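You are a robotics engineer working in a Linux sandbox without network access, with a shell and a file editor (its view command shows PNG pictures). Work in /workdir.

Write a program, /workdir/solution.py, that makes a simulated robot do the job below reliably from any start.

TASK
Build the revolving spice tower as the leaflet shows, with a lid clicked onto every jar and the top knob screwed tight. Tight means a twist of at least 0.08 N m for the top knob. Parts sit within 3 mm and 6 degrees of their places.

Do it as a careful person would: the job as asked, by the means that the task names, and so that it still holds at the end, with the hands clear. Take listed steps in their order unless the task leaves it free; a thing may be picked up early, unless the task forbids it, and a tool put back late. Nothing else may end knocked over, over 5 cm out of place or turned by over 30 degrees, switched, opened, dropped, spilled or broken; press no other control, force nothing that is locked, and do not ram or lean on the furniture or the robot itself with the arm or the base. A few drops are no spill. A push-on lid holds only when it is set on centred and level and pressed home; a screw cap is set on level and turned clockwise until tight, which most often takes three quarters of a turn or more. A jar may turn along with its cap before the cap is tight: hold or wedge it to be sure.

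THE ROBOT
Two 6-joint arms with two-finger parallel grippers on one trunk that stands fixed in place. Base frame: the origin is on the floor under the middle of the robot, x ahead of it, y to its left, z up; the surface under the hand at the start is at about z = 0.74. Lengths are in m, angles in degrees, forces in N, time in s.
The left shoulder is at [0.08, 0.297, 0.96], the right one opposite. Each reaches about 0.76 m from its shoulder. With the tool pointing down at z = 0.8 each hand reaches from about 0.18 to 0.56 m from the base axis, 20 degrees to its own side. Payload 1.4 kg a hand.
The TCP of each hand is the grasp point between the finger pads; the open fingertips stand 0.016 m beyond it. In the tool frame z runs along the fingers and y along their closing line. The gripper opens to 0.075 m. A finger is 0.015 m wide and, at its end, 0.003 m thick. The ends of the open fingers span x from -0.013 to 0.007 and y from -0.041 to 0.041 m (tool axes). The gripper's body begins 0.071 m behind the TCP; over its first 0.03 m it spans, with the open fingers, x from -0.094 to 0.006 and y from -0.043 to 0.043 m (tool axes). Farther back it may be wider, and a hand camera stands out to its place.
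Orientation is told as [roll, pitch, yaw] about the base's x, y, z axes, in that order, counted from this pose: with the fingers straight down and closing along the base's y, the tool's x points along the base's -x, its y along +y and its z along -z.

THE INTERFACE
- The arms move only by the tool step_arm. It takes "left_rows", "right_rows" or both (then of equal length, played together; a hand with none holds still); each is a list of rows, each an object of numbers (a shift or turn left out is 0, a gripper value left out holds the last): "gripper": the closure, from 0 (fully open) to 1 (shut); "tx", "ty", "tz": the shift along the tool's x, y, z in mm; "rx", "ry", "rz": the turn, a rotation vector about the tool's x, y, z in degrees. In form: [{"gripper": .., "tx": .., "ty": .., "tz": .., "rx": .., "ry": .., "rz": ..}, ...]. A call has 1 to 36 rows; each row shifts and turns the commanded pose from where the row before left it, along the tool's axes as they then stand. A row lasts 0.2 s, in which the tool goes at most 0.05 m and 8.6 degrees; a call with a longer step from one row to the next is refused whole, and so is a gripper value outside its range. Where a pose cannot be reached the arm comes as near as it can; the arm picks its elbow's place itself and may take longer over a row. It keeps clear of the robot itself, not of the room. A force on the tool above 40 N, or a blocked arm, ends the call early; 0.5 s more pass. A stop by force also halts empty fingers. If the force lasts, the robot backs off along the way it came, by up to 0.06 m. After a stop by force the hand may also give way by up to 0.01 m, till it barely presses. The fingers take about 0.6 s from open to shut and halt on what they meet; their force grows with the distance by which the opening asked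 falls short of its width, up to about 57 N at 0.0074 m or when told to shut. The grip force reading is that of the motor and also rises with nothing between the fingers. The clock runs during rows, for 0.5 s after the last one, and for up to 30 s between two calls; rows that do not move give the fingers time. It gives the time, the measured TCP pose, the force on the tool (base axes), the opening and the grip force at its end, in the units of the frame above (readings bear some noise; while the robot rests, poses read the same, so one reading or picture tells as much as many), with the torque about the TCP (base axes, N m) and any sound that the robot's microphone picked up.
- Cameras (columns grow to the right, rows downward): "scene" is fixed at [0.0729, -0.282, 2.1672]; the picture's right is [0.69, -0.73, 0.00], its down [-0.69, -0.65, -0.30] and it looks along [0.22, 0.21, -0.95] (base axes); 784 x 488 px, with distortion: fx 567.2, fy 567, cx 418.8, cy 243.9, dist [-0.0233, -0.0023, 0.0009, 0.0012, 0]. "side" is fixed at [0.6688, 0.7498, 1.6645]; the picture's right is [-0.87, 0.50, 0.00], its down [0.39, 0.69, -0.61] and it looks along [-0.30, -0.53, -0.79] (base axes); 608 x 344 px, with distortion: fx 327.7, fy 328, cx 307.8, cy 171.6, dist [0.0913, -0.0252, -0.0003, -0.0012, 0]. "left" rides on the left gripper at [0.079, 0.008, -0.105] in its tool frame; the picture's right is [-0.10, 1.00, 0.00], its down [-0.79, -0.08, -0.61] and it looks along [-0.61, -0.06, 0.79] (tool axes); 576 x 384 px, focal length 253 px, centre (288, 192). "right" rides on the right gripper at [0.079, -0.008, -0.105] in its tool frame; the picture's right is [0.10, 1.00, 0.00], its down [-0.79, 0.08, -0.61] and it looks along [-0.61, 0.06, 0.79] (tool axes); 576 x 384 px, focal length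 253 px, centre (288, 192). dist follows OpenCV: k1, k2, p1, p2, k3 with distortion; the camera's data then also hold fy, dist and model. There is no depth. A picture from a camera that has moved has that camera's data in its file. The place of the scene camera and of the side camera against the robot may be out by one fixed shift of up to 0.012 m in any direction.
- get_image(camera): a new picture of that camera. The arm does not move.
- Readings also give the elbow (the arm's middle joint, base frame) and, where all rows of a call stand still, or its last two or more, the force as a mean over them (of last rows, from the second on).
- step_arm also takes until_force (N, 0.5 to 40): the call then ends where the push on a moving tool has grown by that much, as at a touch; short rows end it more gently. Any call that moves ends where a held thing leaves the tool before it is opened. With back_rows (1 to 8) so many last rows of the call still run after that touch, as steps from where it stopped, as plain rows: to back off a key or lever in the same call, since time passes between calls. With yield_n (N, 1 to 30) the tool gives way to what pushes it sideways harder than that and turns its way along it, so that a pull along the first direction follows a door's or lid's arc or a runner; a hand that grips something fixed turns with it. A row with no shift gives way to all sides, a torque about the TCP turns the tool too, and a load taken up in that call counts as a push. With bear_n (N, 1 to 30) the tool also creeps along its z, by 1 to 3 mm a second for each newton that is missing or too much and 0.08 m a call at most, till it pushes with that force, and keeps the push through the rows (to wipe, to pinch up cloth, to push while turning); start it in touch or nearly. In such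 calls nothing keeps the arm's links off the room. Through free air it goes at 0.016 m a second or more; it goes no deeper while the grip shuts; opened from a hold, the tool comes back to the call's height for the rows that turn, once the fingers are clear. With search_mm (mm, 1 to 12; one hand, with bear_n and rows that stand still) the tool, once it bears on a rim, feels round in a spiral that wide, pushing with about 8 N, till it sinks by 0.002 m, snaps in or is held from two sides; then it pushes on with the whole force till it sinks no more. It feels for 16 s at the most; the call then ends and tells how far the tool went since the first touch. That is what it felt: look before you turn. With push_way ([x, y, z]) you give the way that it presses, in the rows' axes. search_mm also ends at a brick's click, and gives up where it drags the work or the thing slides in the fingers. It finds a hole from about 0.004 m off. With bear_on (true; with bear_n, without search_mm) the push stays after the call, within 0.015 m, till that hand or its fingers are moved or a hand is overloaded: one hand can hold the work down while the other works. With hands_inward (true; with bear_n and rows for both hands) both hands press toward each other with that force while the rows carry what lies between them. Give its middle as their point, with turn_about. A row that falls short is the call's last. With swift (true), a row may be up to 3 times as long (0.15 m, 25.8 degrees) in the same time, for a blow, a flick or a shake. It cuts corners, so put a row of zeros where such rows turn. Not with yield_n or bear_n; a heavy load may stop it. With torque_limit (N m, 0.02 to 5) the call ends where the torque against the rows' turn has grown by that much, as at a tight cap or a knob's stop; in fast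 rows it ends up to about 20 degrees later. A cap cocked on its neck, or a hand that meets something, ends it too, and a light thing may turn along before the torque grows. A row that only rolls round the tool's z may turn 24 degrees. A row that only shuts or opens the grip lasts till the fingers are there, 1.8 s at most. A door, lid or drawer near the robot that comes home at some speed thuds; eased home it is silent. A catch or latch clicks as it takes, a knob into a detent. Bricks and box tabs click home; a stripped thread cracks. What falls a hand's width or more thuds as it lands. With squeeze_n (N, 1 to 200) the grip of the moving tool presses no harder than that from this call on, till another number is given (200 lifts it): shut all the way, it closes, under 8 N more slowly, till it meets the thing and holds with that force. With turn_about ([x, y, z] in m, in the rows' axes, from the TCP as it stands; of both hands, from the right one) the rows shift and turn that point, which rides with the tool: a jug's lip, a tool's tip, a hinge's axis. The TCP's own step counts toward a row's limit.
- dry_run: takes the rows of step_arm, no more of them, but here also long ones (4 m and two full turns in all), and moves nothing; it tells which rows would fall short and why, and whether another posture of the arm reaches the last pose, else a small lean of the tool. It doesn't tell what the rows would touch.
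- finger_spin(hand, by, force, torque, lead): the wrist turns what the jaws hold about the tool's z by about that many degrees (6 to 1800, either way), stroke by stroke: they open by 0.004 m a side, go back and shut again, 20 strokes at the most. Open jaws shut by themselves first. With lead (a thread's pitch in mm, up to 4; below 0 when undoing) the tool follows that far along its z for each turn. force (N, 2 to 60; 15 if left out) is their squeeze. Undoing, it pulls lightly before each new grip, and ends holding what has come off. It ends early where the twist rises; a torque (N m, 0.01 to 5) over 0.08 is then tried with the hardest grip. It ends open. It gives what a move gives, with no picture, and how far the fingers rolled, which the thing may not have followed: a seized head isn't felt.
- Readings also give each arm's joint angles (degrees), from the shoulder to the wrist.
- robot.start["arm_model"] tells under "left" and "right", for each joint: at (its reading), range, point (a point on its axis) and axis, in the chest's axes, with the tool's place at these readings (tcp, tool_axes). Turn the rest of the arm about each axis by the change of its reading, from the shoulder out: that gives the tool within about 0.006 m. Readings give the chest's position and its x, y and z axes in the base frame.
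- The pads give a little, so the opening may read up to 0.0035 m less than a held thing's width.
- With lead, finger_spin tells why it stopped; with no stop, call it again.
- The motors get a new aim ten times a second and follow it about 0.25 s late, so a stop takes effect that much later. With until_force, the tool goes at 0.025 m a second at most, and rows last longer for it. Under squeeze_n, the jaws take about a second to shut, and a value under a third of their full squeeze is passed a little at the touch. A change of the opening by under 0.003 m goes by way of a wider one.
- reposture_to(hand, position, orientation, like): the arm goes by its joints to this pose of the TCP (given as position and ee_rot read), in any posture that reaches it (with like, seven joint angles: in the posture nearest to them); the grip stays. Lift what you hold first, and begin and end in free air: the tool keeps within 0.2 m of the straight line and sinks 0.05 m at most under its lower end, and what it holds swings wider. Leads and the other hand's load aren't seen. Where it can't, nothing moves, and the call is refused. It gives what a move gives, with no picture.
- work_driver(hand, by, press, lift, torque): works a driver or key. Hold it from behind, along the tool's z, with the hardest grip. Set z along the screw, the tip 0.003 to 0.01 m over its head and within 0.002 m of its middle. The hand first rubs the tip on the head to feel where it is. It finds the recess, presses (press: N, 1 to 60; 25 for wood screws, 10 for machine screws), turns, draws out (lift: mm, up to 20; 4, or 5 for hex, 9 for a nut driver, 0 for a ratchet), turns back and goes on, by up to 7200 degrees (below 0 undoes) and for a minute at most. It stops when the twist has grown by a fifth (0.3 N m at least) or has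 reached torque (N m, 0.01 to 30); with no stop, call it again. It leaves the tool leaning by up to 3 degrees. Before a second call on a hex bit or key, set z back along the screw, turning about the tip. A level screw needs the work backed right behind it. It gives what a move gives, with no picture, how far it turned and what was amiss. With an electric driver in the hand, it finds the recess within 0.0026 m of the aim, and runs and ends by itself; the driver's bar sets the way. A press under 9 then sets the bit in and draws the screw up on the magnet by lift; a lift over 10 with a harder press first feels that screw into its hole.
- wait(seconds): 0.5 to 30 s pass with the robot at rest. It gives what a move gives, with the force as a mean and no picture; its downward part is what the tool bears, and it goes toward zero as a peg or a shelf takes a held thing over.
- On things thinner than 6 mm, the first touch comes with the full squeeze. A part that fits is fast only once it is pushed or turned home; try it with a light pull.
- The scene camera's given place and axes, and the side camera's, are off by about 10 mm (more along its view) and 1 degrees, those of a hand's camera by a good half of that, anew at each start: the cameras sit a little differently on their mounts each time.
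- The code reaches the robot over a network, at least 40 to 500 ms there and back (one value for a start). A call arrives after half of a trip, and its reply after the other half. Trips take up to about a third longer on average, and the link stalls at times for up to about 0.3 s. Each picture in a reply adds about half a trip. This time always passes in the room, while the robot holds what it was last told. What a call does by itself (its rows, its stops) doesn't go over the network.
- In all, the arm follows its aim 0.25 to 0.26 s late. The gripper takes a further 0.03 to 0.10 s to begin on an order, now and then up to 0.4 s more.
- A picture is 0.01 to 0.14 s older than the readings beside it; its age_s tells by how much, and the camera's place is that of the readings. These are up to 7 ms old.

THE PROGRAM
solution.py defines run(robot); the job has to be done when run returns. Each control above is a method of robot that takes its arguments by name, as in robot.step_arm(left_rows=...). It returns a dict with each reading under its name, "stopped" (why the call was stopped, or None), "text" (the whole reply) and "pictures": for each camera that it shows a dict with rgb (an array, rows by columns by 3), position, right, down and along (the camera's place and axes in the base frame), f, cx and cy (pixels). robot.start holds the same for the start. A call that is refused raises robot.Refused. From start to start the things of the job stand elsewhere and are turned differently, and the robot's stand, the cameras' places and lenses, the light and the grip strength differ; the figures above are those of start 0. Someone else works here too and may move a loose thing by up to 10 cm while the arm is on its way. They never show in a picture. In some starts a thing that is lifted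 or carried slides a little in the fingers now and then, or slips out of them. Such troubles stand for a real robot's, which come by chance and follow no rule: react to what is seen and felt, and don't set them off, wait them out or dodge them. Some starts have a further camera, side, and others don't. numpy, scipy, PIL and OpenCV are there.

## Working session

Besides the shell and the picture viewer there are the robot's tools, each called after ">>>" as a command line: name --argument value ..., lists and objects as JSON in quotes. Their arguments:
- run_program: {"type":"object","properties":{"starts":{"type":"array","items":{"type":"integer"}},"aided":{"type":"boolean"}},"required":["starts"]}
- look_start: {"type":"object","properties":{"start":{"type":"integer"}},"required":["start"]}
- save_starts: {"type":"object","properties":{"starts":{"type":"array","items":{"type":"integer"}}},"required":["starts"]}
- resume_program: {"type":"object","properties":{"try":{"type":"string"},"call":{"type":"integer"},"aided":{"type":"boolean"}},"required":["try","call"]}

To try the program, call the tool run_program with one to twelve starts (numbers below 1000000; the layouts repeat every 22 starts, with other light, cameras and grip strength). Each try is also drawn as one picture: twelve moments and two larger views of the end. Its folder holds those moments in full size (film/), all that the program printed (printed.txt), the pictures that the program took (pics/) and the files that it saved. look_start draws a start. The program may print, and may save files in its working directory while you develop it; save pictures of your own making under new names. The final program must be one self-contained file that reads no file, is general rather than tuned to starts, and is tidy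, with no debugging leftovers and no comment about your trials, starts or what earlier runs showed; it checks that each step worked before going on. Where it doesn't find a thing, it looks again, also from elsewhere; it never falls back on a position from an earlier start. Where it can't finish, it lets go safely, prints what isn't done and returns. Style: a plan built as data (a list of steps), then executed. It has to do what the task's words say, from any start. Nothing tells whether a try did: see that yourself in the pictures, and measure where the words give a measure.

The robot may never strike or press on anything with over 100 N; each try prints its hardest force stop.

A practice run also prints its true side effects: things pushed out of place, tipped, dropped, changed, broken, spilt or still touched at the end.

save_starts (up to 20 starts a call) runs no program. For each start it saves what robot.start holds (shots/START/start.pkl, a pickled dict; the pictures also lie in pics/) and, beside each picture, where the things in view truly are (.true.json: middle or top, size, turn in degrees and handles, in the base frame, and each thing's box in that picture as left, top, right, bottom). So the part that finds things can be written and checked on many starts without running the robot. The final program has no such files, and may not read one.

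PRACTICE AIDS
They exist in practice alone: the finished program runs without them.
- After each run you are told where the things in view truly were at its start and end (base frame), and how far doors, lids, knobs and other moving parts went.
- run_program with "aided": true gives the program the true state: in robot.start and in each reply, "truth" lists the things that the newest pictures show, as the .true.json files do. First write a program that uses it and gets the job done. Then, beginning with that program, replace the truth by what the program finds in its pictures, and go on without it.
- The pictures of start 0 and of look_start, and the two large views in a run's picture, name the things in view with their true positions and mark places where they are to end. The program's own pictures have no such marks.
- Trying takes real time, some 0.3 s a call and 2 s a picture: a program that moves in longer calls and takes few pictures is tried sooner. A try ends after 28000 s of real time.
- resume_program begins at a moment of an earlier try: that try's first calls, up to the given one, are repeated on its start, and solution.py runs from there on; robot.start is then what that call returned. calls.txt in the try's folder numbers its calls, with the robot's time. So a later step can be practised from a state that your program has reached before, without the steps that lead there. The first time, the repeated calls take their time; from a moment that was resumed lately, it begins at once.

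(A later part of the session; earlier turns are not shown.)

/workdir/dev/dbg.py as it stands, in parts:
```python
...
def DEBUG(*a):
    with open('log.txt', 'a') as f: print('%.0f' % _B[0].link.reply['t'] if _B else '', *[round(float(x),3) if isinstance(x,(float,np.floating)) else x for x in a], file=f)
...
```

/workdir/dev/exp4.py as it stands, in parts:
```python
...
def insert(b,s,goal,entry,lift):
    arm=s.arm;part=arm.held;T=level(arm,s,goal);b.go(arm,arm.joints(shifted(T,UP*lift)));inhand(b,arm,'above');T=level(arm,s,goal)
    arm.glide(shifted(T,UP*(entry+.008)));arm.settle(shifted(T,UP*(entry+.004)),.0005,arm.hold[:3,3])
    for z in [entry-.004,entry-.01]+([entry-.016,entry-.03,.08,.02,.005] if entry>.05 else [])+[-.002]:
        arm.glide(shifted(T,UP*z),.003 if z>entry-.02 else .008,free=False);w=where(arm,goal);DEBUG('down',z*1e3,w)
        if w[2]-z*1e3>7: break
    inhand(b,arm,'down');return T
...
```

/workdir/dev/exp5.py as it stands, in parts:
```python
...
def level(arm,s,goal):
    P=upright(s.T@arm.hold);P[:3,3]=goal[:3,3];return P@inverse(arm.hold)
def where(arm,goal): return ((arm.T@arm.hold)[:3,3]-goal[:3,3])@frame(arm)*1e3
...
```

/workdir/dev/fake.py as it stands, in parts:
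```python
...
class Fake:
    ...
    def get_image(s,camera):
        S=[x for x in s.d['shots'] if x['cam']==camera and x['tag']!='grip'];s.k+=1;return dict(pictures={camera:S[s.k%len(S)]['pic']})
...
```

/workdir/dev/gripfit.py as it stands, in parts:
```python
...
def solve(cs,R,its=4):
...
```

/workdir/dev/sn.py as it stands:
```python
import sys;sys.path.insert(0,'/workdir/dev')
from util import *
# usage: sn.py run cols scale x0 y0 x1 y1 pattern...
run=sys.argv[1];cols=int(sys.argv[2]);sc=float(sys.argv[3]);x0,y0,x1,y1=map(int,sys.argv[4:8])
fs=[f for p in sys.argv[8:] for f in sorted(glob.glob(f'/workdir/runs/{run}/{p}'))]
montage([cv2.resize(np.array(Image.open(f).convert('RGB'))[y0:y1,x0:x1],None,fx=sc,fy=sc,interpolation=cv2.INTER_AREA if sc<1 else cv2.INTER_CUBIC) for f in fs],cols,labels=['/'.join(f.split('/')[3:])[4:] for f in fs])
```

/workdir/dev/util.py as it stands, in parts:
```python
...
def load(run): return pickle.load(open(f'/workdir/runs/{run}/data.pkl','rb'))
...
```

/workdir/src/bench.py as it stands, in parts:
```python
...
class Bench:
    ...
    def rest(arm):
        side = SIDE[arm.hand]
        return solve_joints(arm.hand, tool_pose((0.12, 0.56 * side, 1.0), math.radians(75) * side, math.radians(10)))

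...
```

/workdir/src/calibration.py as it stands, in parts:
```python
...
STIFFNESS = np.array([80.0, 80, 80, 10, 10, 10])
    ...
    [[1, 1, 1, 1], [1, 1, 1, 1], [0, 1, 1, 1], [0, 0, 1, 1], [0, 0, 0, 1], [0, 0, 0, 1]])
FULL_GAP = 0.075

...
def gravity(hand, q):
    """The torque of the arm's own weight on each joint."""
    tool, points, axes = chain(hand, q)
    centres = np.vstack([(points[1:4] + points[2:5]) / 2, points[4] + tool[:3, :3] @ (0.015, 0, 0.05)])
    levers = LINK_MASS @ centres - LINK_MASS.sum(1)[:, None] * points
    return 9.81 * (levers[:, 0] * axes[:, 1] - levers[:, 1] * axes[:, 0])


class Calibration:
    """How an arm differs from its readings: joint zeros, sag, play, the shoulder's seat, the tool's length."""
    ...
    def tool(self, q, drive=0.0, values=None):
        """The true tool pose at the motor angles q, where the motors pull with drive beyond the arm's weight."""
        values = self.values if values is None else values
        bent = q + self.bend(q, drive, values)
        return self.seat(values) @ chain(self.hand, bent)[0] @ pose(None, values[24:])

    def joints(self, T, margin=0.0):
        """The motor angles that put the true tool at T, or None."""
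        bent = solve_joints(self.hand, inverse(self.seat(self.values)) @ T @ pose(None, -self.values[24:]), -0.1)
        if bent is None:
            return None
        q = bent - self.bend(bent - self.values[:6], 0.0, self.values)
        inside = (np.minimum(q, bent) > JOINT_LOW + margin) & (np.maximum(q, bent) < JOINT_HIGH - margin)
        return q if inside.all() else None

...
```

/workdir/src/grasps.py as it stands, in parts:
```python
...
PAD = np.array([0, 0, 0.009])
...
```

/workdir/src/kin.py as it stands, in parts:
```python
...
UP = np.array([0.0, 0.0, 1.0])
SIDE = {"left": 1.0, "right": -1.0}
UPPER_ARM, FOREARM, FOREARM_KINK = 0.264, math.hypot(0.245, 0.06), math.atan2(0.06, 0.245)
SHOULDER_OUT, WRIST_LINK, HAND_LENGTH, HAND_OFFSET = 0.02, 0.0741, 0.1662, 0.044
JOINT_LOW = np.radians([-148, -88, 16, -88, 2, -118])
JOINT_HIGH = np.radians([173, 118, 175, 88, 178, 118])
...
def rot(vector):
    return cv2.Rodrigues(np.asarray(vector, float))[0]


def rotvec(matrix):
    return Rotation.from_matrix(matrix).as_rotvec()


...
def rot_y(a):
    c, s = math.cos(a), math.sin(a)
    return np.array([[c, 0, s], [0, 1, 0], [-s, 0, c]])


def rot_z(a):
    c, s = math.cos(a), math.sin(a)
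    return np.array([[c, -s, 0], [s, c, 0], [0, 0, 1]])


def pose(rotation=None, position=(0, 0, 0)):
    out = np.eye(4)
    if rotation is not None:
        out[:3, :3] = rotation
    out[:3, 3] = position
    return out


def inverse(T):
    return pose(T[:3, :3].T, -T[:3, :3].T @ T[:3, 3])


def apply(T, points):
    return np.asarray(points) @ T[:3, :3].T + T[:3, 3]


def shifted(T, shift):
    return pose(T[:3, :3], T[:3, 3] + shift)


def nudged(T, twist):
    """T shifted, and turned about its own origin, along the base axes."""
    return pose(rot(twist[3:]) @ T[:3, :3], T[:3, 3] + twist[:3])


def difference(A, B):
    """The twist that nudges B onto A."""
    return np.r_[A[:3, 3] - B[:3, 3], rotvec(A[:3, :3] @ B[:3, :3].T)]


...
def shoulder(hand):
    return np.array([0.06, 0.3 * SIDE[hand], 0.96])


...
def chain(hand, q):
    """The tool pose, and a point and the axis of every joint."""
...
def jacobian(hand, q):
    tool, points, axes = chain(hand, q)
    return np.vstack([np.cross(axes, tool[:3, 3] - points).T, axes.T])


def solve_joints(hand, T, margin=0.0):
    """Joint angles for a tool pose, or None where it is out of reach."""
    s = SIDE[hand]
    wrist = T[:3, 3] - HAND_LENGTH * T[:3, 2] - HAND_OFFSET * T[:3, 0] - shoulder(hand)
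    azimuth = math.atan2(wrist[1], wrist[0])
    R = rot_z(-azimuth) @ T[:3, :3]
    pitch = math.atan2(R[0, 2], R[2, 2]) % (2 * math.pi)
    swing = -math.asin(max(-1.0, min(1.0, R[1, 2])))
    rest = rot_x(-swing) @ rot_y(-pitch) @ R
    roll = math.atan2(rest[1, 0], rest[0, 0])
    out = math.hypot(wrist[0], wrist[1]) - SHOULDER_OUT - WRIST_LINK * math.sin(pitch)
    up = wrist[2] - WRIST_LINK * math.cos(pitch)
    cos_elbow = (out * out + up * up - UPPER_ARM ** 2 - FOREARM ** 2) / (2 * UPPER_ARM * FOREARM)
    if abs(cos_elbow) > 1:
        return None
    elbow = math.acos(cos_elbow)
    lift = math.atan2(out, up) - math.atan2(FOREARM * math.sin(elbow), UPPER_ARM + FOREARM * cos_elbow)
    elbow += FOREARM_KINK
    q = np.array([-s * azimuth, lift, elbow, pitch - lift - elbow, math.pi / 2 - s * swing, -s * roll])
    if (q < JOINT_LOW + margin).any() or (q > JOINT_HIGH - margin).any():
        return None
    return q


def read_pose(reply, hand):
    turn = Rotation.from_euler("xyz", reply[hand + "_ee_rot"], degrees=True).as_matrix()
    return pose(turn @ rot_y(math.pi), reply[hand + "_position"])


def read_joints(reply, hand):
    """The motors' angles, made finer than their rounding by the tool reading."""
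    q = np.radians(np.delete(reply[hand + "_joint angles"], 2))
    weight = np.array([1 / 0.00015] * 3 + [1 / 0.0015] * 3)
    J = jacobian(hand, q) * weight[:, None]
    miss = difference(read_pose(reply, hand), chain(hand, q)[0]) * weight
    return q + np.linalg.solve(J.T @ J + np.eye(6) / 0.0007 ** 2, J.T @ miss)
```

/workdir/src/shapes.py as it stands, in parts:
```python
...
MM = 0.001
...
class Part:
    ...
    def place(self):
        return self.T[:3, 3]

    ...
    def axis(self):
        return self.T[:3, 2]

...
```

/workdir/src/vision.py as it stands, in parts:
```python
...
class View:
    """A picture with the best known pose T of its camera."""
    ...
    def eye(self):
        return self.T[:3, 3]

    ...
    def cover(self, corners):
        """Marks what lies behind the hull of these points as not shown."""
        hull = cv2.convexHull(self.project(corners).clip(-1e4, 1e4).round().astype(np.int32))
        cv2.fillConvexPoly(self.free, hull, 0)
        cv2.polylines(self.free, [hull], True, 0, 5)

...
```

View /workdir/start0/pics/000_scene.png

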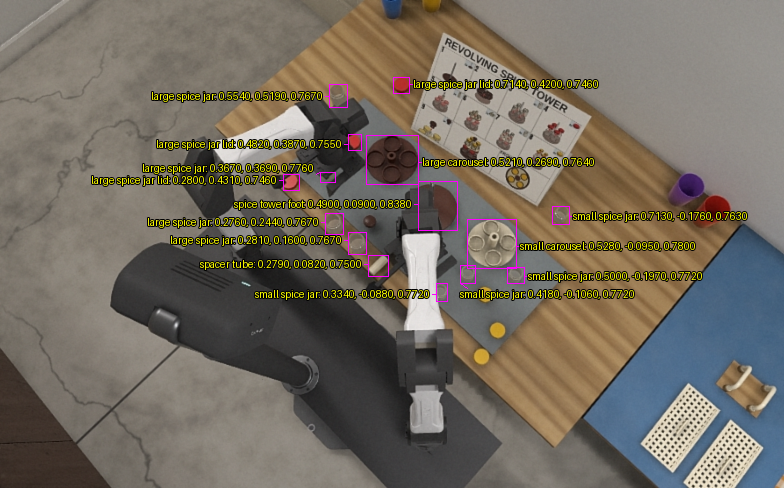

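View /workdir/dev/leaf.png

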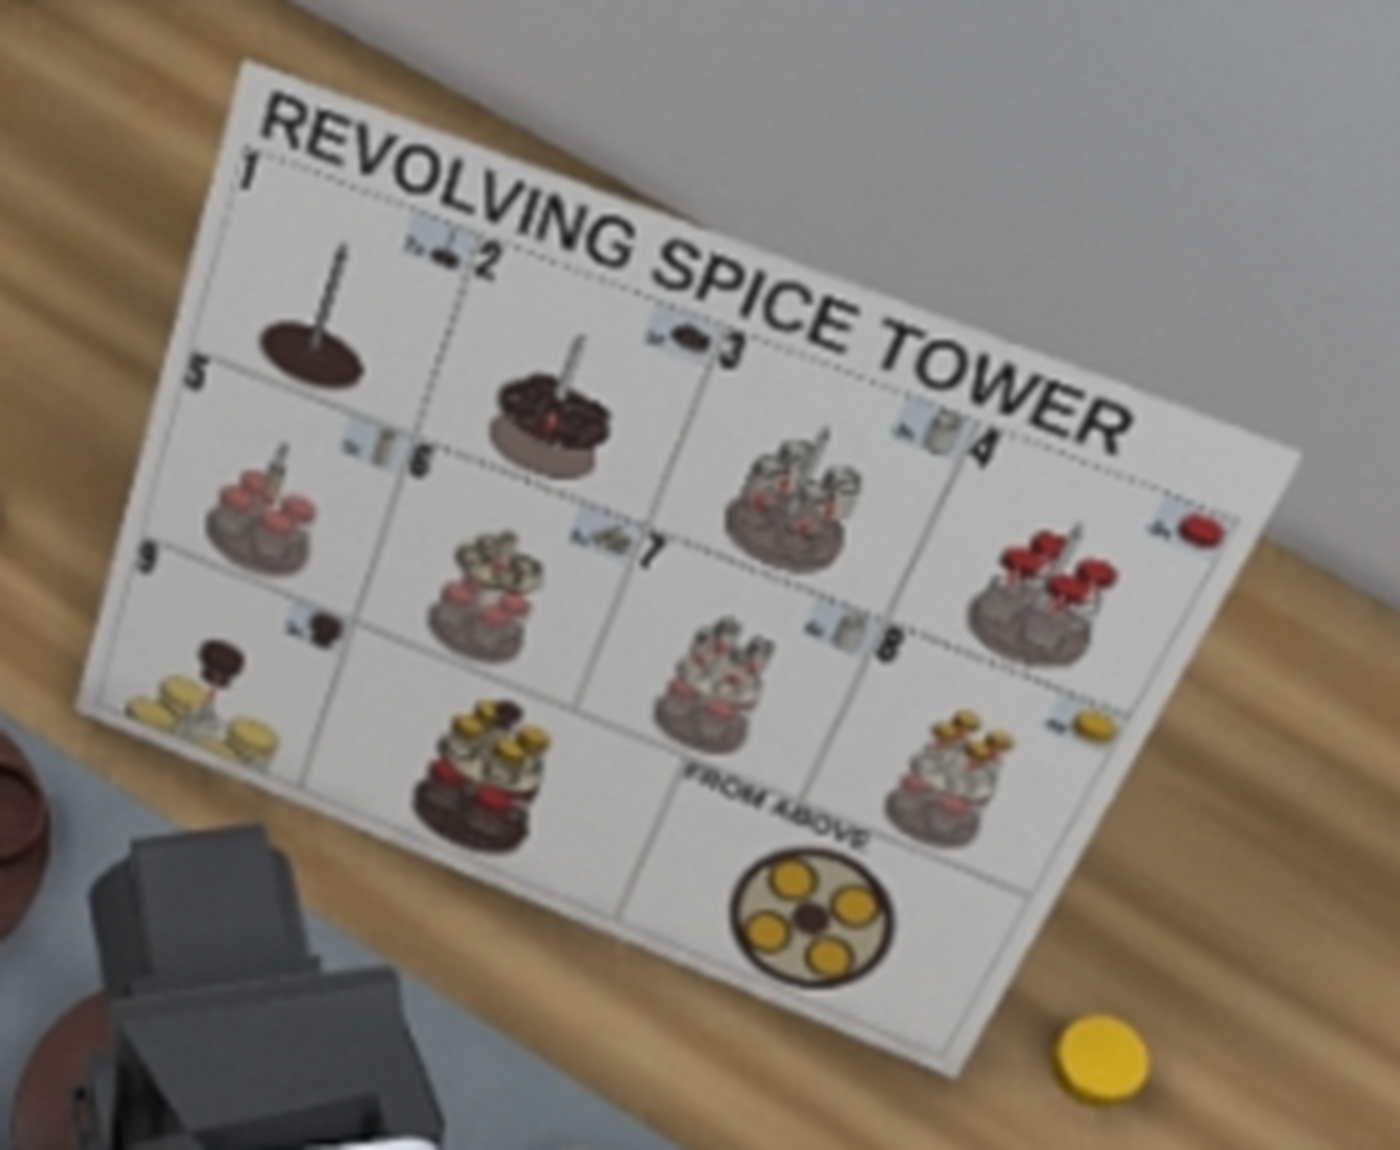

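```bash
cd /workdir; ls runs/008_start22 runs/008_start23; cat runs/008_start23/log.txt | grep -v settle | head -70; python3 dev/sn.py 008_start23 2 0.6 0 0 1152 768 's*.jpg'
```

```text
runs/008_start22:
calls.txt
film
film.png
log.txt
pics
printed.txt
solution.py
survey.pkl

runs/008_start23:
calls.txt
car.pkl
film
film.png
log.txt
pics
printed.txt
s0118_rod.jpg
s0150_car.jpg
s0191_hover.jpg
s0201_hover.jpg
solution.py
survey.pkl
71 survey 17 21 0.28 0.642
71 saved survey call 39
71 plan left 36.0 1.605
106 hover large carousel 0.823 [ 0.15 -0.75  0.15]
113 inhand lift 0.624 [ 0.49 -0.23  0.13] [-0.11 -0.05 -0.01]
118 inhand above 0.789 [ 0.16 -0.11  0.28] [-0.16 -0.35 -0.03]
118 tower 0.885 [ 0.72 -0.42  0.23] [ 0. -0. -0.] z 0.749 tilt [-0. -0.]
123 ROD 170 [ -1.39  -0.09 170.07]
126 ROD 160.071 [ -0.59   0.2  160.68]
130 ROD 150.678 [ -0.71  -0.83 150.88]
134 ROD 109.666 [ -0.21   0.01 109.78] 49.6 8.2
137 ROD 69.781 [ 0.07 -0.49 70.64] 49.6 8.8
140 ROD 30.641 [-0.03 -0.55 32.27] 49.6 8.7
142 ROD 16.0 [-0.36 -0.66 18.  ] 49.6 8.6
142 inhand down 0.675 [0.35 0.02 0.36] [ 0.12 -0.27  0.19]
148   truth spice tower foot [0.49, 0.09, 0.838] -90.0 0 [0.749, 0.927]
148   truth large carousel [0.49, 0.09, 0.782] 23.0 0 [0.767, 0.797]
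150 tower 0.888 [-0.38  0.63  0.41] [-0.02 -0.03  0.65] z 0.768 tilt [-0.03  0.02]
150 saved car call 66
150 plan right 40.0 0.446 8
178 hover large jar 0.782 [-0.78  1.03 -0.4 ]
188 inhand lift 0.562 [-0.97  0.12  0.89] [ 0.02 -1.63  0.01]
191 inhand above 0.399 [-0.43 -0.12  0.06] [-0.36 -0.11 -0.01]
191 tower 0.807 [-0.54 -1.36 -1.22] [ 0.05 -0.18 -0.08] z 0.766 tilt [-0.18 -0.02]
199 TRIAL large jar lean 40 sway 1.5 [0. 0.] [ 0.4  1.4 14.8] [ 1.8  3.2 11.9] None
201 inhand above 0.555 [-0.75  0.03  0.04] [0.2  0.44 0.01]
201 tower 0.824 [0.18 1.36 0.5 ] [ 0.11 -0.05  0.02] z 0.767 tilt [-0.23 -0.13]
207 TRIAL large jar lean 40 sway 0.0 [2.4 1.9] [ 1.8  0.1 12.1] [ 1.1  2.1 11.2] None
208 inhand above 0.473 [-0.04  0.03  0.33] [ 0.14 -0.88  0.01]
208 tower 0.755 [ 0.11 -0.4   0.12] [ 0.08 -0.04 -1.24] z 0.767 tilt [-0.28 -0.21]
218 TRIAL large jar lean 40 sway 1.5 [-3.8 -1.2] [-5.3 -0.9 12. ] [-1.7 -0.7  9.6] [-0.2  1.   8.4]
220 inhand above 0.512 [ 0.   -0.01 -0.33] [-0.11  0.84 -0.01]
220 tower 0.815 [-0.   -0.66  0.06] [ 0.07  0.03 -0.71] z 0.767 tilt [-0.25 -0.27]
226 TRIAL large jar lean 40 sway 0.0 [ 0.3 -0.5] [-0.1  0.4 13.6] [-1.7  0.2  6.7] [0.3 0.  6.2]
228 inhand above 0.55 [ 0.01 -0.01 -0.04] [-0.    0.11  0.  ]
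228 tower 0.699 [ 0.03 -0.13 -0.5 ] [-0.05  0.03 -1.32] z 0.767 tilt [-0.22 -0.22]
235 TRIAL large jar lean 40 sway 1.5 [ 3.  -2.5] [ 3.2 -0.1 13.8] [ 7.8  0.5 13.1] None
237 inhand above 0.463 [-0.08 -0.03  0.17] [-0.08 -0.28 -0.  ]
237 tower 0.798 [0.08 1.44 0.42] [-0.03 -0.09  0.08] z 0.767 tilt [-0.31 -0.19]
244 TRIAL large jar lean 40 sway 0.0 [ 1.4 -2.3] [-1.2 -2.2 10.5] [ 0.4 -2.  10. ] [ 2.  -2.6  9.9]
246 inhand above 0.516 [ 0.05  0.01 -0.1 ] [0.05 0.15 0.  ]
246 tower 0.765 [ 0.87 -0.58 -0.05] [-0.12  0.01  3.63] z 0.767 tilt [-0.29 -0.09]
256 TRIAL large jar lean 40 sway 1.5 [-1.8  1.9] [-3.4 -0.  12.1] [-0.5 -0.   9.9] [-0.4  0.7  9.7]
257 inhand above 0.523 [ 0.11  0.01 -0.01] [ 0.04 -0.19  0.  ]
257 tower 0.809 [0.08 0.42 0.11] [ 0.05 -0.01  0.29] z 0.767 tilt [-0.31 -0.15]
263 TRIAL large jar lean 40 sway 0.0 [ 3.2 -1.5] [ 4.   1.6 15.8] [ 7.   1.6 15.7] None
265 inhand above 0.561 [-0.13 -0.01 -0.02] [0.08 0.32 0.01]
265 tower 0.823 [ 0.01 -0.55 -0.39] [ 0.09  0.11 -0.07] z 0.767 tilt [-0.2  -0.23]
274 TRIAL large jar lean 40 sway 1.5 [0.7 2.7] [-2.1 -0.3 10.5] [-0.9  1.   9.7] [-0.2  0.5  9.2]
276 inhand above 0.55 [-0.05  0.01  0.05] [-0.01 -0.05 -0.  ]
276 tower 0.815 [-0.32 -0.13  0.09] [-0.04 -0.05 -1.23] z 0.767 tilt [-0.26 -0.18]
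280 TRIAL large jar lean 40 sway 0.0 [0.1 2.6] [-0.2  2.2 13.5] [-0.5  3.1 11.5] None
282 inhand above 0.476 [ 0.09 -0.02 -0.07] [-0.17  0.01 -0.  ]
282 tower 0.747 [-0.01  0.06  0.02] [-0.04 -0.02 -0.43] z 0.767 tilt [-0.28 -0.13]
292 TRIAL large jar lean 40 sway 1.5 [0. 0.] [-2.7 -0.9 10.6] [ 0.6 -0.2 10.1] [ 1.  -0.2 10. ]
293 inhand above 0.402 [ 0.03 -0.02  0.12] [ 0.16 -0.41  0.01]
293 tower 0.804 [0.53 0.89 0.12] [ 0.05 -0.05  1.6 ] z 0.767 tilt [-0.32 -0.19]
303 TRIAL large jar lean 40 sway 1.5 [0. 0.] [ 3.2  1.3 13.8] [-2.2 -0.2 10.4] [-0.6  1.6 10. ]
304 inhand above 0.561 [0.01 0.03 0.  ] [ 0.05  0.03 -0.  ]
304 tower 0.776 [-0.01 -1.76 -0.09] [ 0.01  0.17 -2.97] z 0.767 tilt [-0.16 -0.19]
314 TRIAL large jar lean 40 sway 1.5 [0. 0.] [-0.8 -0.  10.6] [-0.3  0.9  9.8] [0.7 0.4 8. ]
316 inhand above 0.495 [-0.07 -0.01  0.05] [-0.1  -0.02 -0.  ]
316 tower 0.785 [ 0.64 -0.41  0.02] [ 0.04 -0.09 -0.83] z 0.767 tilt [-0.25 -0.22]
323 TRIAL large jar lean 40 sway 1.5 [0. 0.] [ 3.9  0.1 17.1] [ 2.6 -0.6 12.4] None
325 inhand above 0.539 [-0.01 -0.02 -0.13] [-0.09  0.42 -0.  ]
325 tower 0.831 [-0.34  0.79  0.17] [-0.01 -0.03  2.57] z 0.767 tilt [-0.27 -0.23]
332 TRIAL large jar lean 40 sway 1.5 [0. 0.] [-1.9  0.6 10.8] [ 1.7  1.4 12.1] None
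334 Traceback (most recent call last):
  File "solution.py", line 1635, in run
    pick(b,jar,r);trials(b,s,car,seat,car,.011,10,.013);release(b,s,car,seat);TRUTH(b,'large',near=foot.place);tower(b,s.arm,b.look(s.arm),car,'jar in');SAVE(b,'jar')
```

View /workdir/dev/v.png

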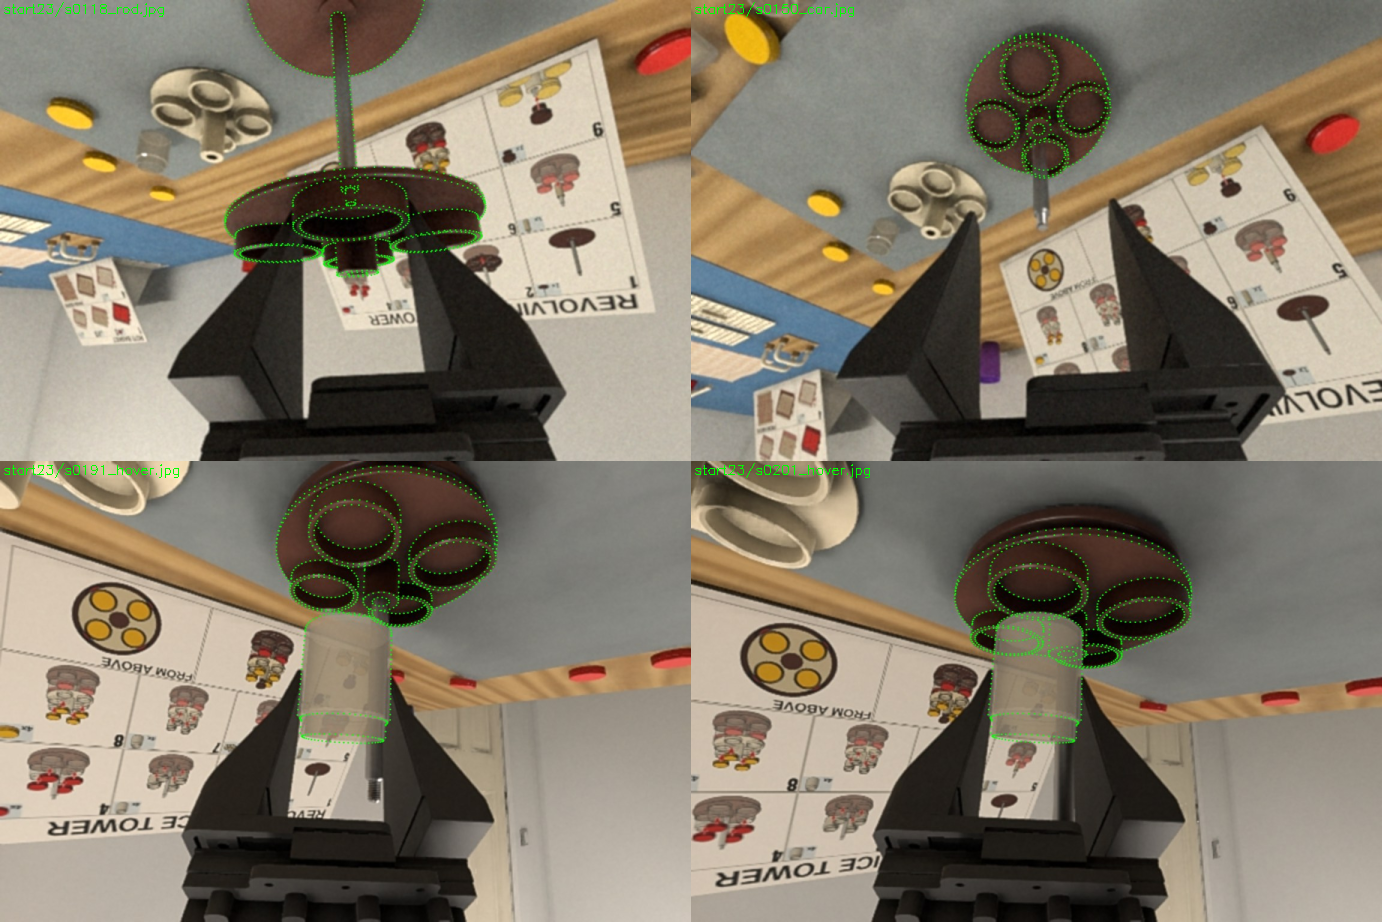

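```bash
cd /workdir; cat dev/lib.py; cat dev/s3.sh; head -c 700 shots/2/pics/*scene.true.json; echo; python3 - <<'E'
import json,glob,numpy as np,pickle
for s in range(22):
    T={}
    for f in glob.glob(f'shots/{s}/pics/*.true.json'):
        d=json.load(open(f)); d=d if isinstance(d,list) else d.get('things',d)
        for t in d: T[t['name'],tuple(t['centre'])]=t
    foot=[t for t in T.values() if 'foot' in t['name']][0]['centre']
    far=sorted([(round(min(np.hypot(t['centre'][0]-.06,t['centre'][1]-y) for y in(.3,-.3)),3),t['name'].replace('spice ',''),t['tilt']) for t in T.values()])
    print(s,len(T),foot[:2],[(float(a),b,c) for a,b,c in far if a>.665],'near',far[0][0])
print(type(pickle.load(open('dev/poses.pkl','rb'))))
E
```

```text
from util import *
import os
for f in os.environ.get('MODS','kin shapes vision').split():
    exec(compile(open(f'/workdir/src/{f}.py').read(),f'/workdir/src/{f}.py','exec'))
NAMES={'spice tower foot':FOOT,'large carousel':LARGE_CAROUSEL,'small carousel':SMALL_CAROUSEL,'large spice jar':LARGE_JAR,'small spice jar':SMALL_JAR,'large spice jar lid':LARGE_LID,'small spice jar lid':SMALL_LID,'spacer tube':SPACER,'top knob':KNOB}
def overlay(view,things,u,v,r,z,gamma=.7,ry=None,sp=None):
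    ry=ry or r
    o=crop(view.image.clip(0,255).astype(np.uint8),u,v,r,z,gamma,ry)
    for sh,T in things:
        out=outline(sh,T,view,sp or 8/z);p,s=out[0],out[2]
        for w,k in zip(view.project(apply(T,p)),s):
            w=np.clip((w-[u-r,v-ry])*z,-9999,9999); cv2.circle(o,(int(w[0]*16),int(w[1]*16)),12,(0,255,0) if k else (0,255,255),-1,cv2.LINE_AA,4)
    return o
export OMP_NUM_THREADS=1 OPENBLAS_NUM_THREADS=1
python3 s3.py 22 23 24 26 27 28 > /tmp/a.txt 2>&1 &  python3 s3.py 29 30 32 33 34 35 >/tmp/b.txt 2>&1; wait; cat /tmp/a.txt /tmp/b.txt | sed 's/spice //g;s/\.0,/,/g'
{"time_s": 0.0, "things": [{"name": "spice tower foot", "centre": [0.569, 0.034, 0.838], "size": [0.14, 0.14, 0.178], "yaw": -109.0, "tilt": 0, "foot_top_z": [0.749, 0.927], "box": [380, 132, 448, 199]}, {"name": "large carousel", "centre": [0.578, 0.225, 0.764], "size": [0.146, 0.146, 0.03], "yaw": -90.0, "tilt": 0, "foot_top_z": [0.749, 0.779], "box": [286, 142, 357, 211]}, {"name": "large spice jar", "centre": [0.333, 0.079, 0.767], "size": [0.044, 0.044, 0.055], "yaw": 122.0, "tilt": 0, "foot_top_z": [0.74, 0.795], "box": [399, 269, 422, 293]}, {"name": "large spice jar", "centre": [0.424, 0.156, 0.776], "size": [0.044, 0.044, 0.055], "yaw": 93.0, "tilt": 0, "foot_top_z": [0.749, 0.804],
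0 16 [0.49, 0.09] [] near 0.223
1 16 [0.49, 0.09] [] near 0.215
2 16 [0.569, 0.034] [(0.674, 'small jar', 0), (0.735, 'large jar', 0)] near 0.294
3 16 [0.44, 0.04] [] near 0.178
4 16 [0.56, -0.026] [] near 0.266
5 16 [0.54, -0.01] [(0.707, 'small jar', 0)] near 0.26
6 16 [0.54, -0.06] [(0.683, 'large jar', 0)] near 0.267
7 16 [0.526, 0.044] [] near 0.223
8 16 [0.54, -0.06] [(0.681, 'large jar lid', 0)] near 0.312
9 16 [0.54, 0.04] [(0.68, 'large jar lid', 0)] near 0.288
10 16 [0.44, 0.14] [] near 0.191
11 16 [0.54, 0.04] [] near 0.275
12 16 [0.526, -0.107] [] near 0.214
13 16 [0.428, 0.229] [(0.668, 'large jar lid', 0)] near 0.176
14 16 [0.59, -0.11] [(0.676, 'small jar', 19), (0.699, 'large jar', 0), (0.727, 'large jar lid', 0)] near 0.351
15 16 [0.608, -0.124] [] near 0.324
16 16 [0.54, 0.09] [] near 0.273
17 16 [0.563, -0.069] [(0.686, 'large jar lid', 0)] near 0.274
18 16 [0.49, -0.06] [] near 0.219
19 16 [0.54, -0.06] [(0.705, 'large jar lid', 0)] near 0.277
20 16 [0.507, -0.032] [(0.697, 'large jar lid', 0)] near 0.266
21 16 [0.54, -0.06] [(0.668, 'large jar lid', 0)] near 0.294
<class 'list'>
```

```bash
cd /workdir; grep -l poses.pkl dev/*.py; cat dev/t5.py | head -30; cat runs/008_start23/printed.txt | head -20; ls runs/*/survey.pkl
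```

```text
dev/ba1.py
dev/km.py
dev/km2.py
import os;os.environ['MODS']='kin shapes vision calibration survey finder'
from s2 import *
# where does a hand camera see the table, for a few tool poses?
d=load('005_start23');v=View('left',d['start']['pictures']['left']);cal=Calibration('left',inverse(read_pose(d['start'],'left'))@v.T)
for lean,z in((-30,.9),(-20,.92),(-30,.98),(-20,.98),(0,.98),(20,.98),(40,1.0)):
    rs=[r for r in np.arange(0,.7,.01) if solve_joints('left',tool_pose(shoulder('left')*[1,1,0]+[r,0,z],0,np.radians(lean)),.09) is not None]
    v.T=tool_pose([0,0,z],0,np.radians(lean))@cal.mount
    print(lean,rs[:1],rs[-1:],v.eye,v.on_plane(np.array([[288,5],[288,90],[288,160],[288,280],[5,90]]),.75)[:,:2].round(2).tolist())
runs/007_start22/survey.pkl
runs/007_start23/survey.pkl
runs/007_start24/survey.pkl
runs/007_start31/survey.pkl
runs/007_start32/survey.pkl
runs/008_start22/survey.pkl
runs/008_start23/survey.pkl
runs/008_start24/survey.pkl
runs/008_start26/survey.pkl
runs/008_start31/survey.pkl
runs/008_start32/survey.pkl
```

```bash
cd /workdir; mkdir -p old; cp -r src old/src3; python3 - <<'E'
import re
s=open('src/kin.py').read()
a=s.index('def solve_joints');b=s.index('def read_pose')
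s=s[:a]+'''def joint_angles(hand, T):
    """The joint angles for a tool pose, or for an array of them, whatever the joints' ranges."""
    s = SIDE[hand]
    x_axis, y_axis, z_axis, position = np.moveaxis(T[..., :3, :], (-1, -2), (0, 1))
    x, y, z = position - HAND_LENGTH * z_axis - HAND_OFFSET * x_axis
    x, y, z = (value - origin for value, origin in zip((x, y, z), shoulder(hand)))
    azimuth = np.arctan2(y, x)
    cos, sin = np.cos(azimuth), np.sin(azimuth)
    x_aside, y_aside, z_aside = (cos * axis[1] - sin * axis[0] for axis in (x_axis, y_axis, z_axis))
    pitch = np.arctan2(cos * z_axis[0] + sin * z_axis[1], z_axis[2]) % (2 * np.pi)
    out, up = np.hypot(x, y) - SHOULDER_OUT - WRIST_LINK * np.sin(pitch), z - WRIST_LINK * np.cos(pitch)
    cos_elbow = (out * out + up * up - UPPER_ARM ** 2 - FOREARM ** 2) / (2 * UPPER_ARM * FOREARM)
    elbow = np.arccos(np.clip(cos_elbow, -1, 1)) - (cos_elbow > 1)
    lift = np.arctan2(out, up) - np.arctan2(FOREARM * np.sin(elbow), UPPER_ARM + FOREARM * cos_elbow)
    elbow = elbow + FOREARM_KINK
    return np.stack([-s * azimuth, lift, elbow, pitch - lift - elbow, np.pi / 2 + s * np.arcsin(np.clip(z_aside, -1, 1)),
                     -s * np.arctan2(x_aside, y_aside)], -1)


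def spare(q):
    """How far each joint is from the nearer end of its range."""
    return np.minimum(q - JOINT_LOW, JOINT_HIGH - q)


def solve_joints(hand, T, margin=0.0):
    """Joint angles for a tool pose, or None where it is out of reach."""
    q = joint_angles(hand, T)
    return q if spare(q).min() > margin else None


'''+s[b:]
s=s.replace('''def difference(A, B):''','''def turned(T, point, turn):
    """T turned by a rotation vector about a point."""
    return shifted(pose(rot(turn)) @ shifted(T, -point), point)


def wrapped(angle):
    return (angle + math.pi) % (2 * math.pi) - math.pi


def difference(A, B):''')
open('src/kin.py','w').write(s)
s=open('src/calibration.py').read()
s=s.replace('''        inside = (np.minimum(q, bent) > JOINT_LOW + margin) & (np.maximum(q, bent) < JOINT_HIGH - margin)
        return q if inside.all() else None''','''        return q if min(spare(q).min(), spare(bent).min()) > margin else None''')
open('src/calibration.py','w').write(s)
E
cat > src/arm.py <<'E'

# ---------------------------------------------------------------- moving an arm

FRICTION = np.radians([0.24, 0.32, 0.32, 0.31, 0.37, 0.28])
FRICTION_BY_LOAD = np.radians([0, 0.048, 0.035, 0.03, 0.03, 0])


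class Trouble(Exception):
    """A step did not go as it should."""


class Link:
    """The robot, its latest readings, and what it has heard since the list was last emptied."""

    def __init__(self, robot):
        self.robot, self.reply, self.sounds = robot, robot.start, []

    def call(self, control, **arguments):
        try:
            self.reply = getattr(self.robot, control)(**arguments)
        except self.robot.Refused as refusal:
            raise Trouble(f"the robot refused a move: {refusal}") from None
        if self.reply.get("heard"):
            self.sounds.append(str(self.reply["heard"]))
        return self.reply

    def heard(self, *words):
        return any(word in sound for word in words for sound in self.sounds)

    def picture(self, camera):
        return self.robot.get_image(camera=camera)["pictures"][camera]


class Lag:
    """How far an arm's joints rest short of their aim, learnt from its moves by a Kalman filter.

    The values are a factor on each joint's friction, a steady offset for each joint, and the load in N.
    """

    DRIFT = np.r_[[0.01] * 6, [0.0005] * 6, 0]

    def __init__(self, hand):
        self.hand = hand
        self.values = np.r_[np.ones(6), np.zeros(7)]
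        self.cover = np.diag(np.r_[[0.2] * 6, [0.002] * 6, 0] ** 2)

    def terms(self, q, way):
        friction = FRICTION + FRICTION_BY_LOAD * np.abs(gravity(self.hand, q))
        return np.c_[np.diag(way * friction), np.eye(6), jacobian(self.hand, q)[2] / STIFFNESS]

    def at(self, q, way):
        return self.terms(q, way) @ self.values

    def carry(self, weight):
        self.cover[-1, :] = self.cover[:, -1] = 0
        self.values[-1], self.cover[-1, -1] = weight, (0.5 * weight) ** 2

    def learn(self, q, way, lag, telling):
        self.cover += np.diag(self.DRIFT ** 2)
        for terms, seen in zip(self.terms(q, way)[telling], lag[telling]):
            miss = seen - terms @ self.values
            gain = self.cover @ terms / (terms @ self.cover @ terms + 0.002 ** 2 + miss ** 2 / 4)
            self.values += gain * miss
            self.cover -= np.outer(gain, terms @ self.cover)


class Arm:
    """An arm, steered by the angles that its motors aim at; the aim leads each joint by its lag."""

    def __init__(self, link, hand):
        self.link, self.hand, self.gains = link, hand, 1
        self.command = read_pose(link.reply, hand)
        self.calibration = Calibration(hand, inverse(self.command) @ View(hand, link.reply["pictures"][hand]).T)
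        self.aim, self.way, self.lag = self.q, np.zeros(6), Lag(hand)
        self.held = self.hold = None

    @property
    def q(self):
        return read_joints(self.link.reply, self.hand)

    @property
    def gap(self):
        return self.link.reply[self.hand + "_finger_gap"]

    @property
    def T(self):
        q = self.q
        return self.calibration.tool(q, STIFFNESS * (self.aim - q))

    def joints(self, T):
        q = self.calibration.joints(T, -0.02)
        if q is None:
            raise Trouble("a pose is out of reach")
        return q

    def synchronise(self, lift=0.0):
        """Makes the robot's aim a known one, at the start and after a stopped move."""
        aim = solve_joints(self.hand, shifted(chain(self.hand, self.q)[0], UP * lift), -0.1)
        self.aim, self.way = self.q if aim is None else aim, np.zeros(6)
        T = chain(self.hand, self.aim)[0]
        turn = Rotation.from_matrix(T[:3, :3] @ rot_y(math.pi)).as_euler("xyz", degrees=True)
        try:
            self.link.call("reposture_to", hand=self.hand, position=T[:3, 3].tolist(), orientation=turn.tolist(),
                           like=np.insert(np.degrees(self.aim), 2, 0).tolist())
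        except Trouble:
            self.aim = self.q
        self.command = chain(self.hand, self.aim)[0]

    def play(self, aims):
        """Runs through these aims, a row to each, or more where the step is too long for one."""
        rows = []
        for aim in aims:
            for between in np.linspace(self.aim, aim, 2 + int(row_share(self.hand, self.aim, aim) / 0.9))[1:]:
                step = inverse(self.command) @ chain(self.hand, between)[0]
                values = np.r_[step[:3, 3] / MM, np.degrees(rotvec(step[:3, :3]))].round(1)
                rows.append(dict(zip(("tx", "ty", "tz", "rx", "ry", "rz"), values.tolist())))
                self.command = self.command @ pose(rot(np.radians(values[3:])), values[:3] * MM)
            self.aim = aim
        for first in range(0, len(rows), 36):
            if stopped := self.link.call("step_arm", **{self.hand + "_rows": rows[first:first + 36]})["stopped"]:
                self.synchronise(0.003)
                raise Trouble(f"the {self.hand} arm was stopped: {stopped}")

    def fingers(self, gap, squeeze=200):
        rows = [{"gripper": float(np.clip(1 - gap / FULL_GAP, 0, 1))}]
        if self.link.call("step_arm", squeeze_n=squeeze, **{self.hand + "_rows": rows})["stopped"]:
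            self.synchronise()

    def follow(self, path, press=0.0):
        """Leads the joints along a path; press is added to their aims."""
        aims, turning = [], self.q
        for q in [*path, path[-1]]:
            moving = np.abs(q - turning) > 0.001
            self.way = np.where(moving, np.sign(q - turning), self.way)
            turning = np.where(moving, q, turning)
            aims.append(q + self.lag.at(q, self.way) + press)
        self.play(aims)

    def fly(self, path):
        """Follows a path through free air, and learns from where the joints come to rest."""
        before = self.q
        self.follow(path)
        q = self.q
        self.lag.learn(q, self.way, self.aim - q, (q - before) * self.way > 0.005)
        LAG(self, before)

    def travel(self, corners, pace=0.8):
        """Goes through these joint angles, easing in and out of each leg."""
        path = []
        for a, b in zip([self.q, *corners], corners):
            count = math.ceil(1.25 * row_share(self.hand, a, b, 6) / pace) + 1
            time = np.linspace(0, 1, count + 1)[1:]
            path += list(a + np.outer(0.55 * time + 0.45 * (1 - np.cos(np.pi * time)) / 2, b - a))
        self.fly(path)

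    def line(self, start, end, step):
        """Joint angles along the straight way between two tool poses."""
        twist = difference(end, start)
        count = math.ceil(max(np.linalg.norm(twist[:3]), 0.08 * np.linalg.norm(twist[3:]), 1e-6) / step)
        return [self.joints(nudged(start, twist * k / count)) for k in range(1, count + 1)]

    def glide(self, T, step=0.008):
        self.fly(self.line(self.T, T, step))

    def descend(self, T, tolerance, point=PAD, tries=4):
        """Comes down onto T, anew till this point of the tool is within tolerance (level, upward) of its place."""
        log = []
        for _ in range(tries):
            if apply(self.T, point)[2] < apply(T, point)[2] + 0.008:
                self.glide(shifted(T, UP * 0.014))
            self.glide(T, np.clip(np.linalg.norm(difference(T, self.T)[:3]) / 6, 0.003, 0.007))
            miss = apply(self.T, point) - apply(T, point)
            log.append((miss @ level_axes(T) * 1e3).round(1).tolist())
            if np.linalg.norm(miss[:2]) < tolerance[0] and abs(miss[2]) < tolerance[1]:
                break
        DEBUG("descend", log)

    def feel(self, start, end, step, sway=0.0):
        """Goes from start to end in touch with something, circling by sway so that nothing sticks."""
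        twist = difference(end, start)
        count = math.ceil(np.linalg.norm(twist[:3]) / step + 1e-6)
        poses = [shifted(nudged(start, twist * k / count), sway * (k < count) * rot_z(k * math.pi / 3)[0])
                 for k in range(1, count + 1)]
        self.follow([self.joints(T) for T in poses])

    def bear(self, press=0.0, rows=2):
        """Aims by press beyond where the joints are; with none, it takes the strain out of the arm."""
        self.way = np.zeros(6)
        self.play(np.linspace(self.aim, self.q + self.lag.at(self.q, self.way) + press, rows + 1)[1:])

    def rates(self, point):
        """How a point that rides with the tool shifts and turns with each joint."""
        q = self.q
        J = jacobian(self.hand, q + self.calibration.values[:6])
        J[:3] += np.cross(J[3:].T, point - self.T[:3, 3]).T
        return J

    def pushing(self, point, force, torque=(0, 0, 0)):
        """The press with which the hand bears on a point with this force and torque."""
        return self.rates(point).T @ np.r_[force, torque] / STIFFNESS

    def swinging(self, point, shift):
        """The turn of the soft wrist joints alone that moves a point by this shift, seen from above."""
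        return np.r_[0, 0, 0, np.linalg.solve(self.rates(point)[:2, 3:5], shift[:2]), 0]

    def look(self):
        view = View(self.hand, self.link.picture(self.hand), self.gains)
        view.q = self.q
        view.drive = STIFFNESS * (self.aim - view.q)
        view.T = self.T @ self.calibration.mount
        return view


def level_axes(T):
    """Ahead, to the left and up, as the columns of a matrix, for a tool whose fingers close about level."""
    return rot_z(math.atan2(-T[0, 1], T[1, 1]))


def row_share(hand, a, b, pieces=1):
    """How many of the longest rows the way between two sets of joint angles takes."""
    poses = [chain(hand, q)[0] for q in np.linspace(a, b, pieces + 1)]
    twists = np.array([difference(after, before) for before, after in zip(poses, poses[1:])])
    return pieces * max(np.linalg.norm(twists[:, :3], axis=1).max() / 0.05,
                        np.linalg.norm(twists[:, 3:], axis=1).max() / math.radians(8.6))
E
sed -i 's/^FULL_GAP = 0.075/FULL_GAP, PAD = 0.075, np.array([0, 0, 0.009])/' src/calibration.py
python3 - <<'E'
import sys,time;sys.path.insert(0,'/workdir/dev')
o={};exec(open('/workdir/old/src3/kin.py').read(),o);n={};exec(open('/workdir/src/kin.py').read(),n)
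import numpy as np
r=np.random.default_rng(0);Ts=[]
for h in('left','right'):
  for k in range(300):
    q=r.uniform(o['JOINT_LOW'],o['JOINT_HIGH']);T=o['chain'](h,q)[0];T[:3,3]+=r.normal(0,.05,3);a=o['solve_joints'](h,T,-.1);b=n['solve_joints'](h,T,-.1);Ts.append(T)
    assert (a is None)==(b is None) and (a is None or abs(a-b).max()<1e-9)
t=time.time();[n['solve_joints'](h,T) for T in Ts];print((time.time()-t)/600)
A=np.tile(np.array(Ts),(100,1,1,1));t=time.time();print(n['joint_angles'](h,A).shape,time.time()-t)
E
```

```text
3.1817356745402015e-05
(100, 600, 6) 0.011736154556274414
```

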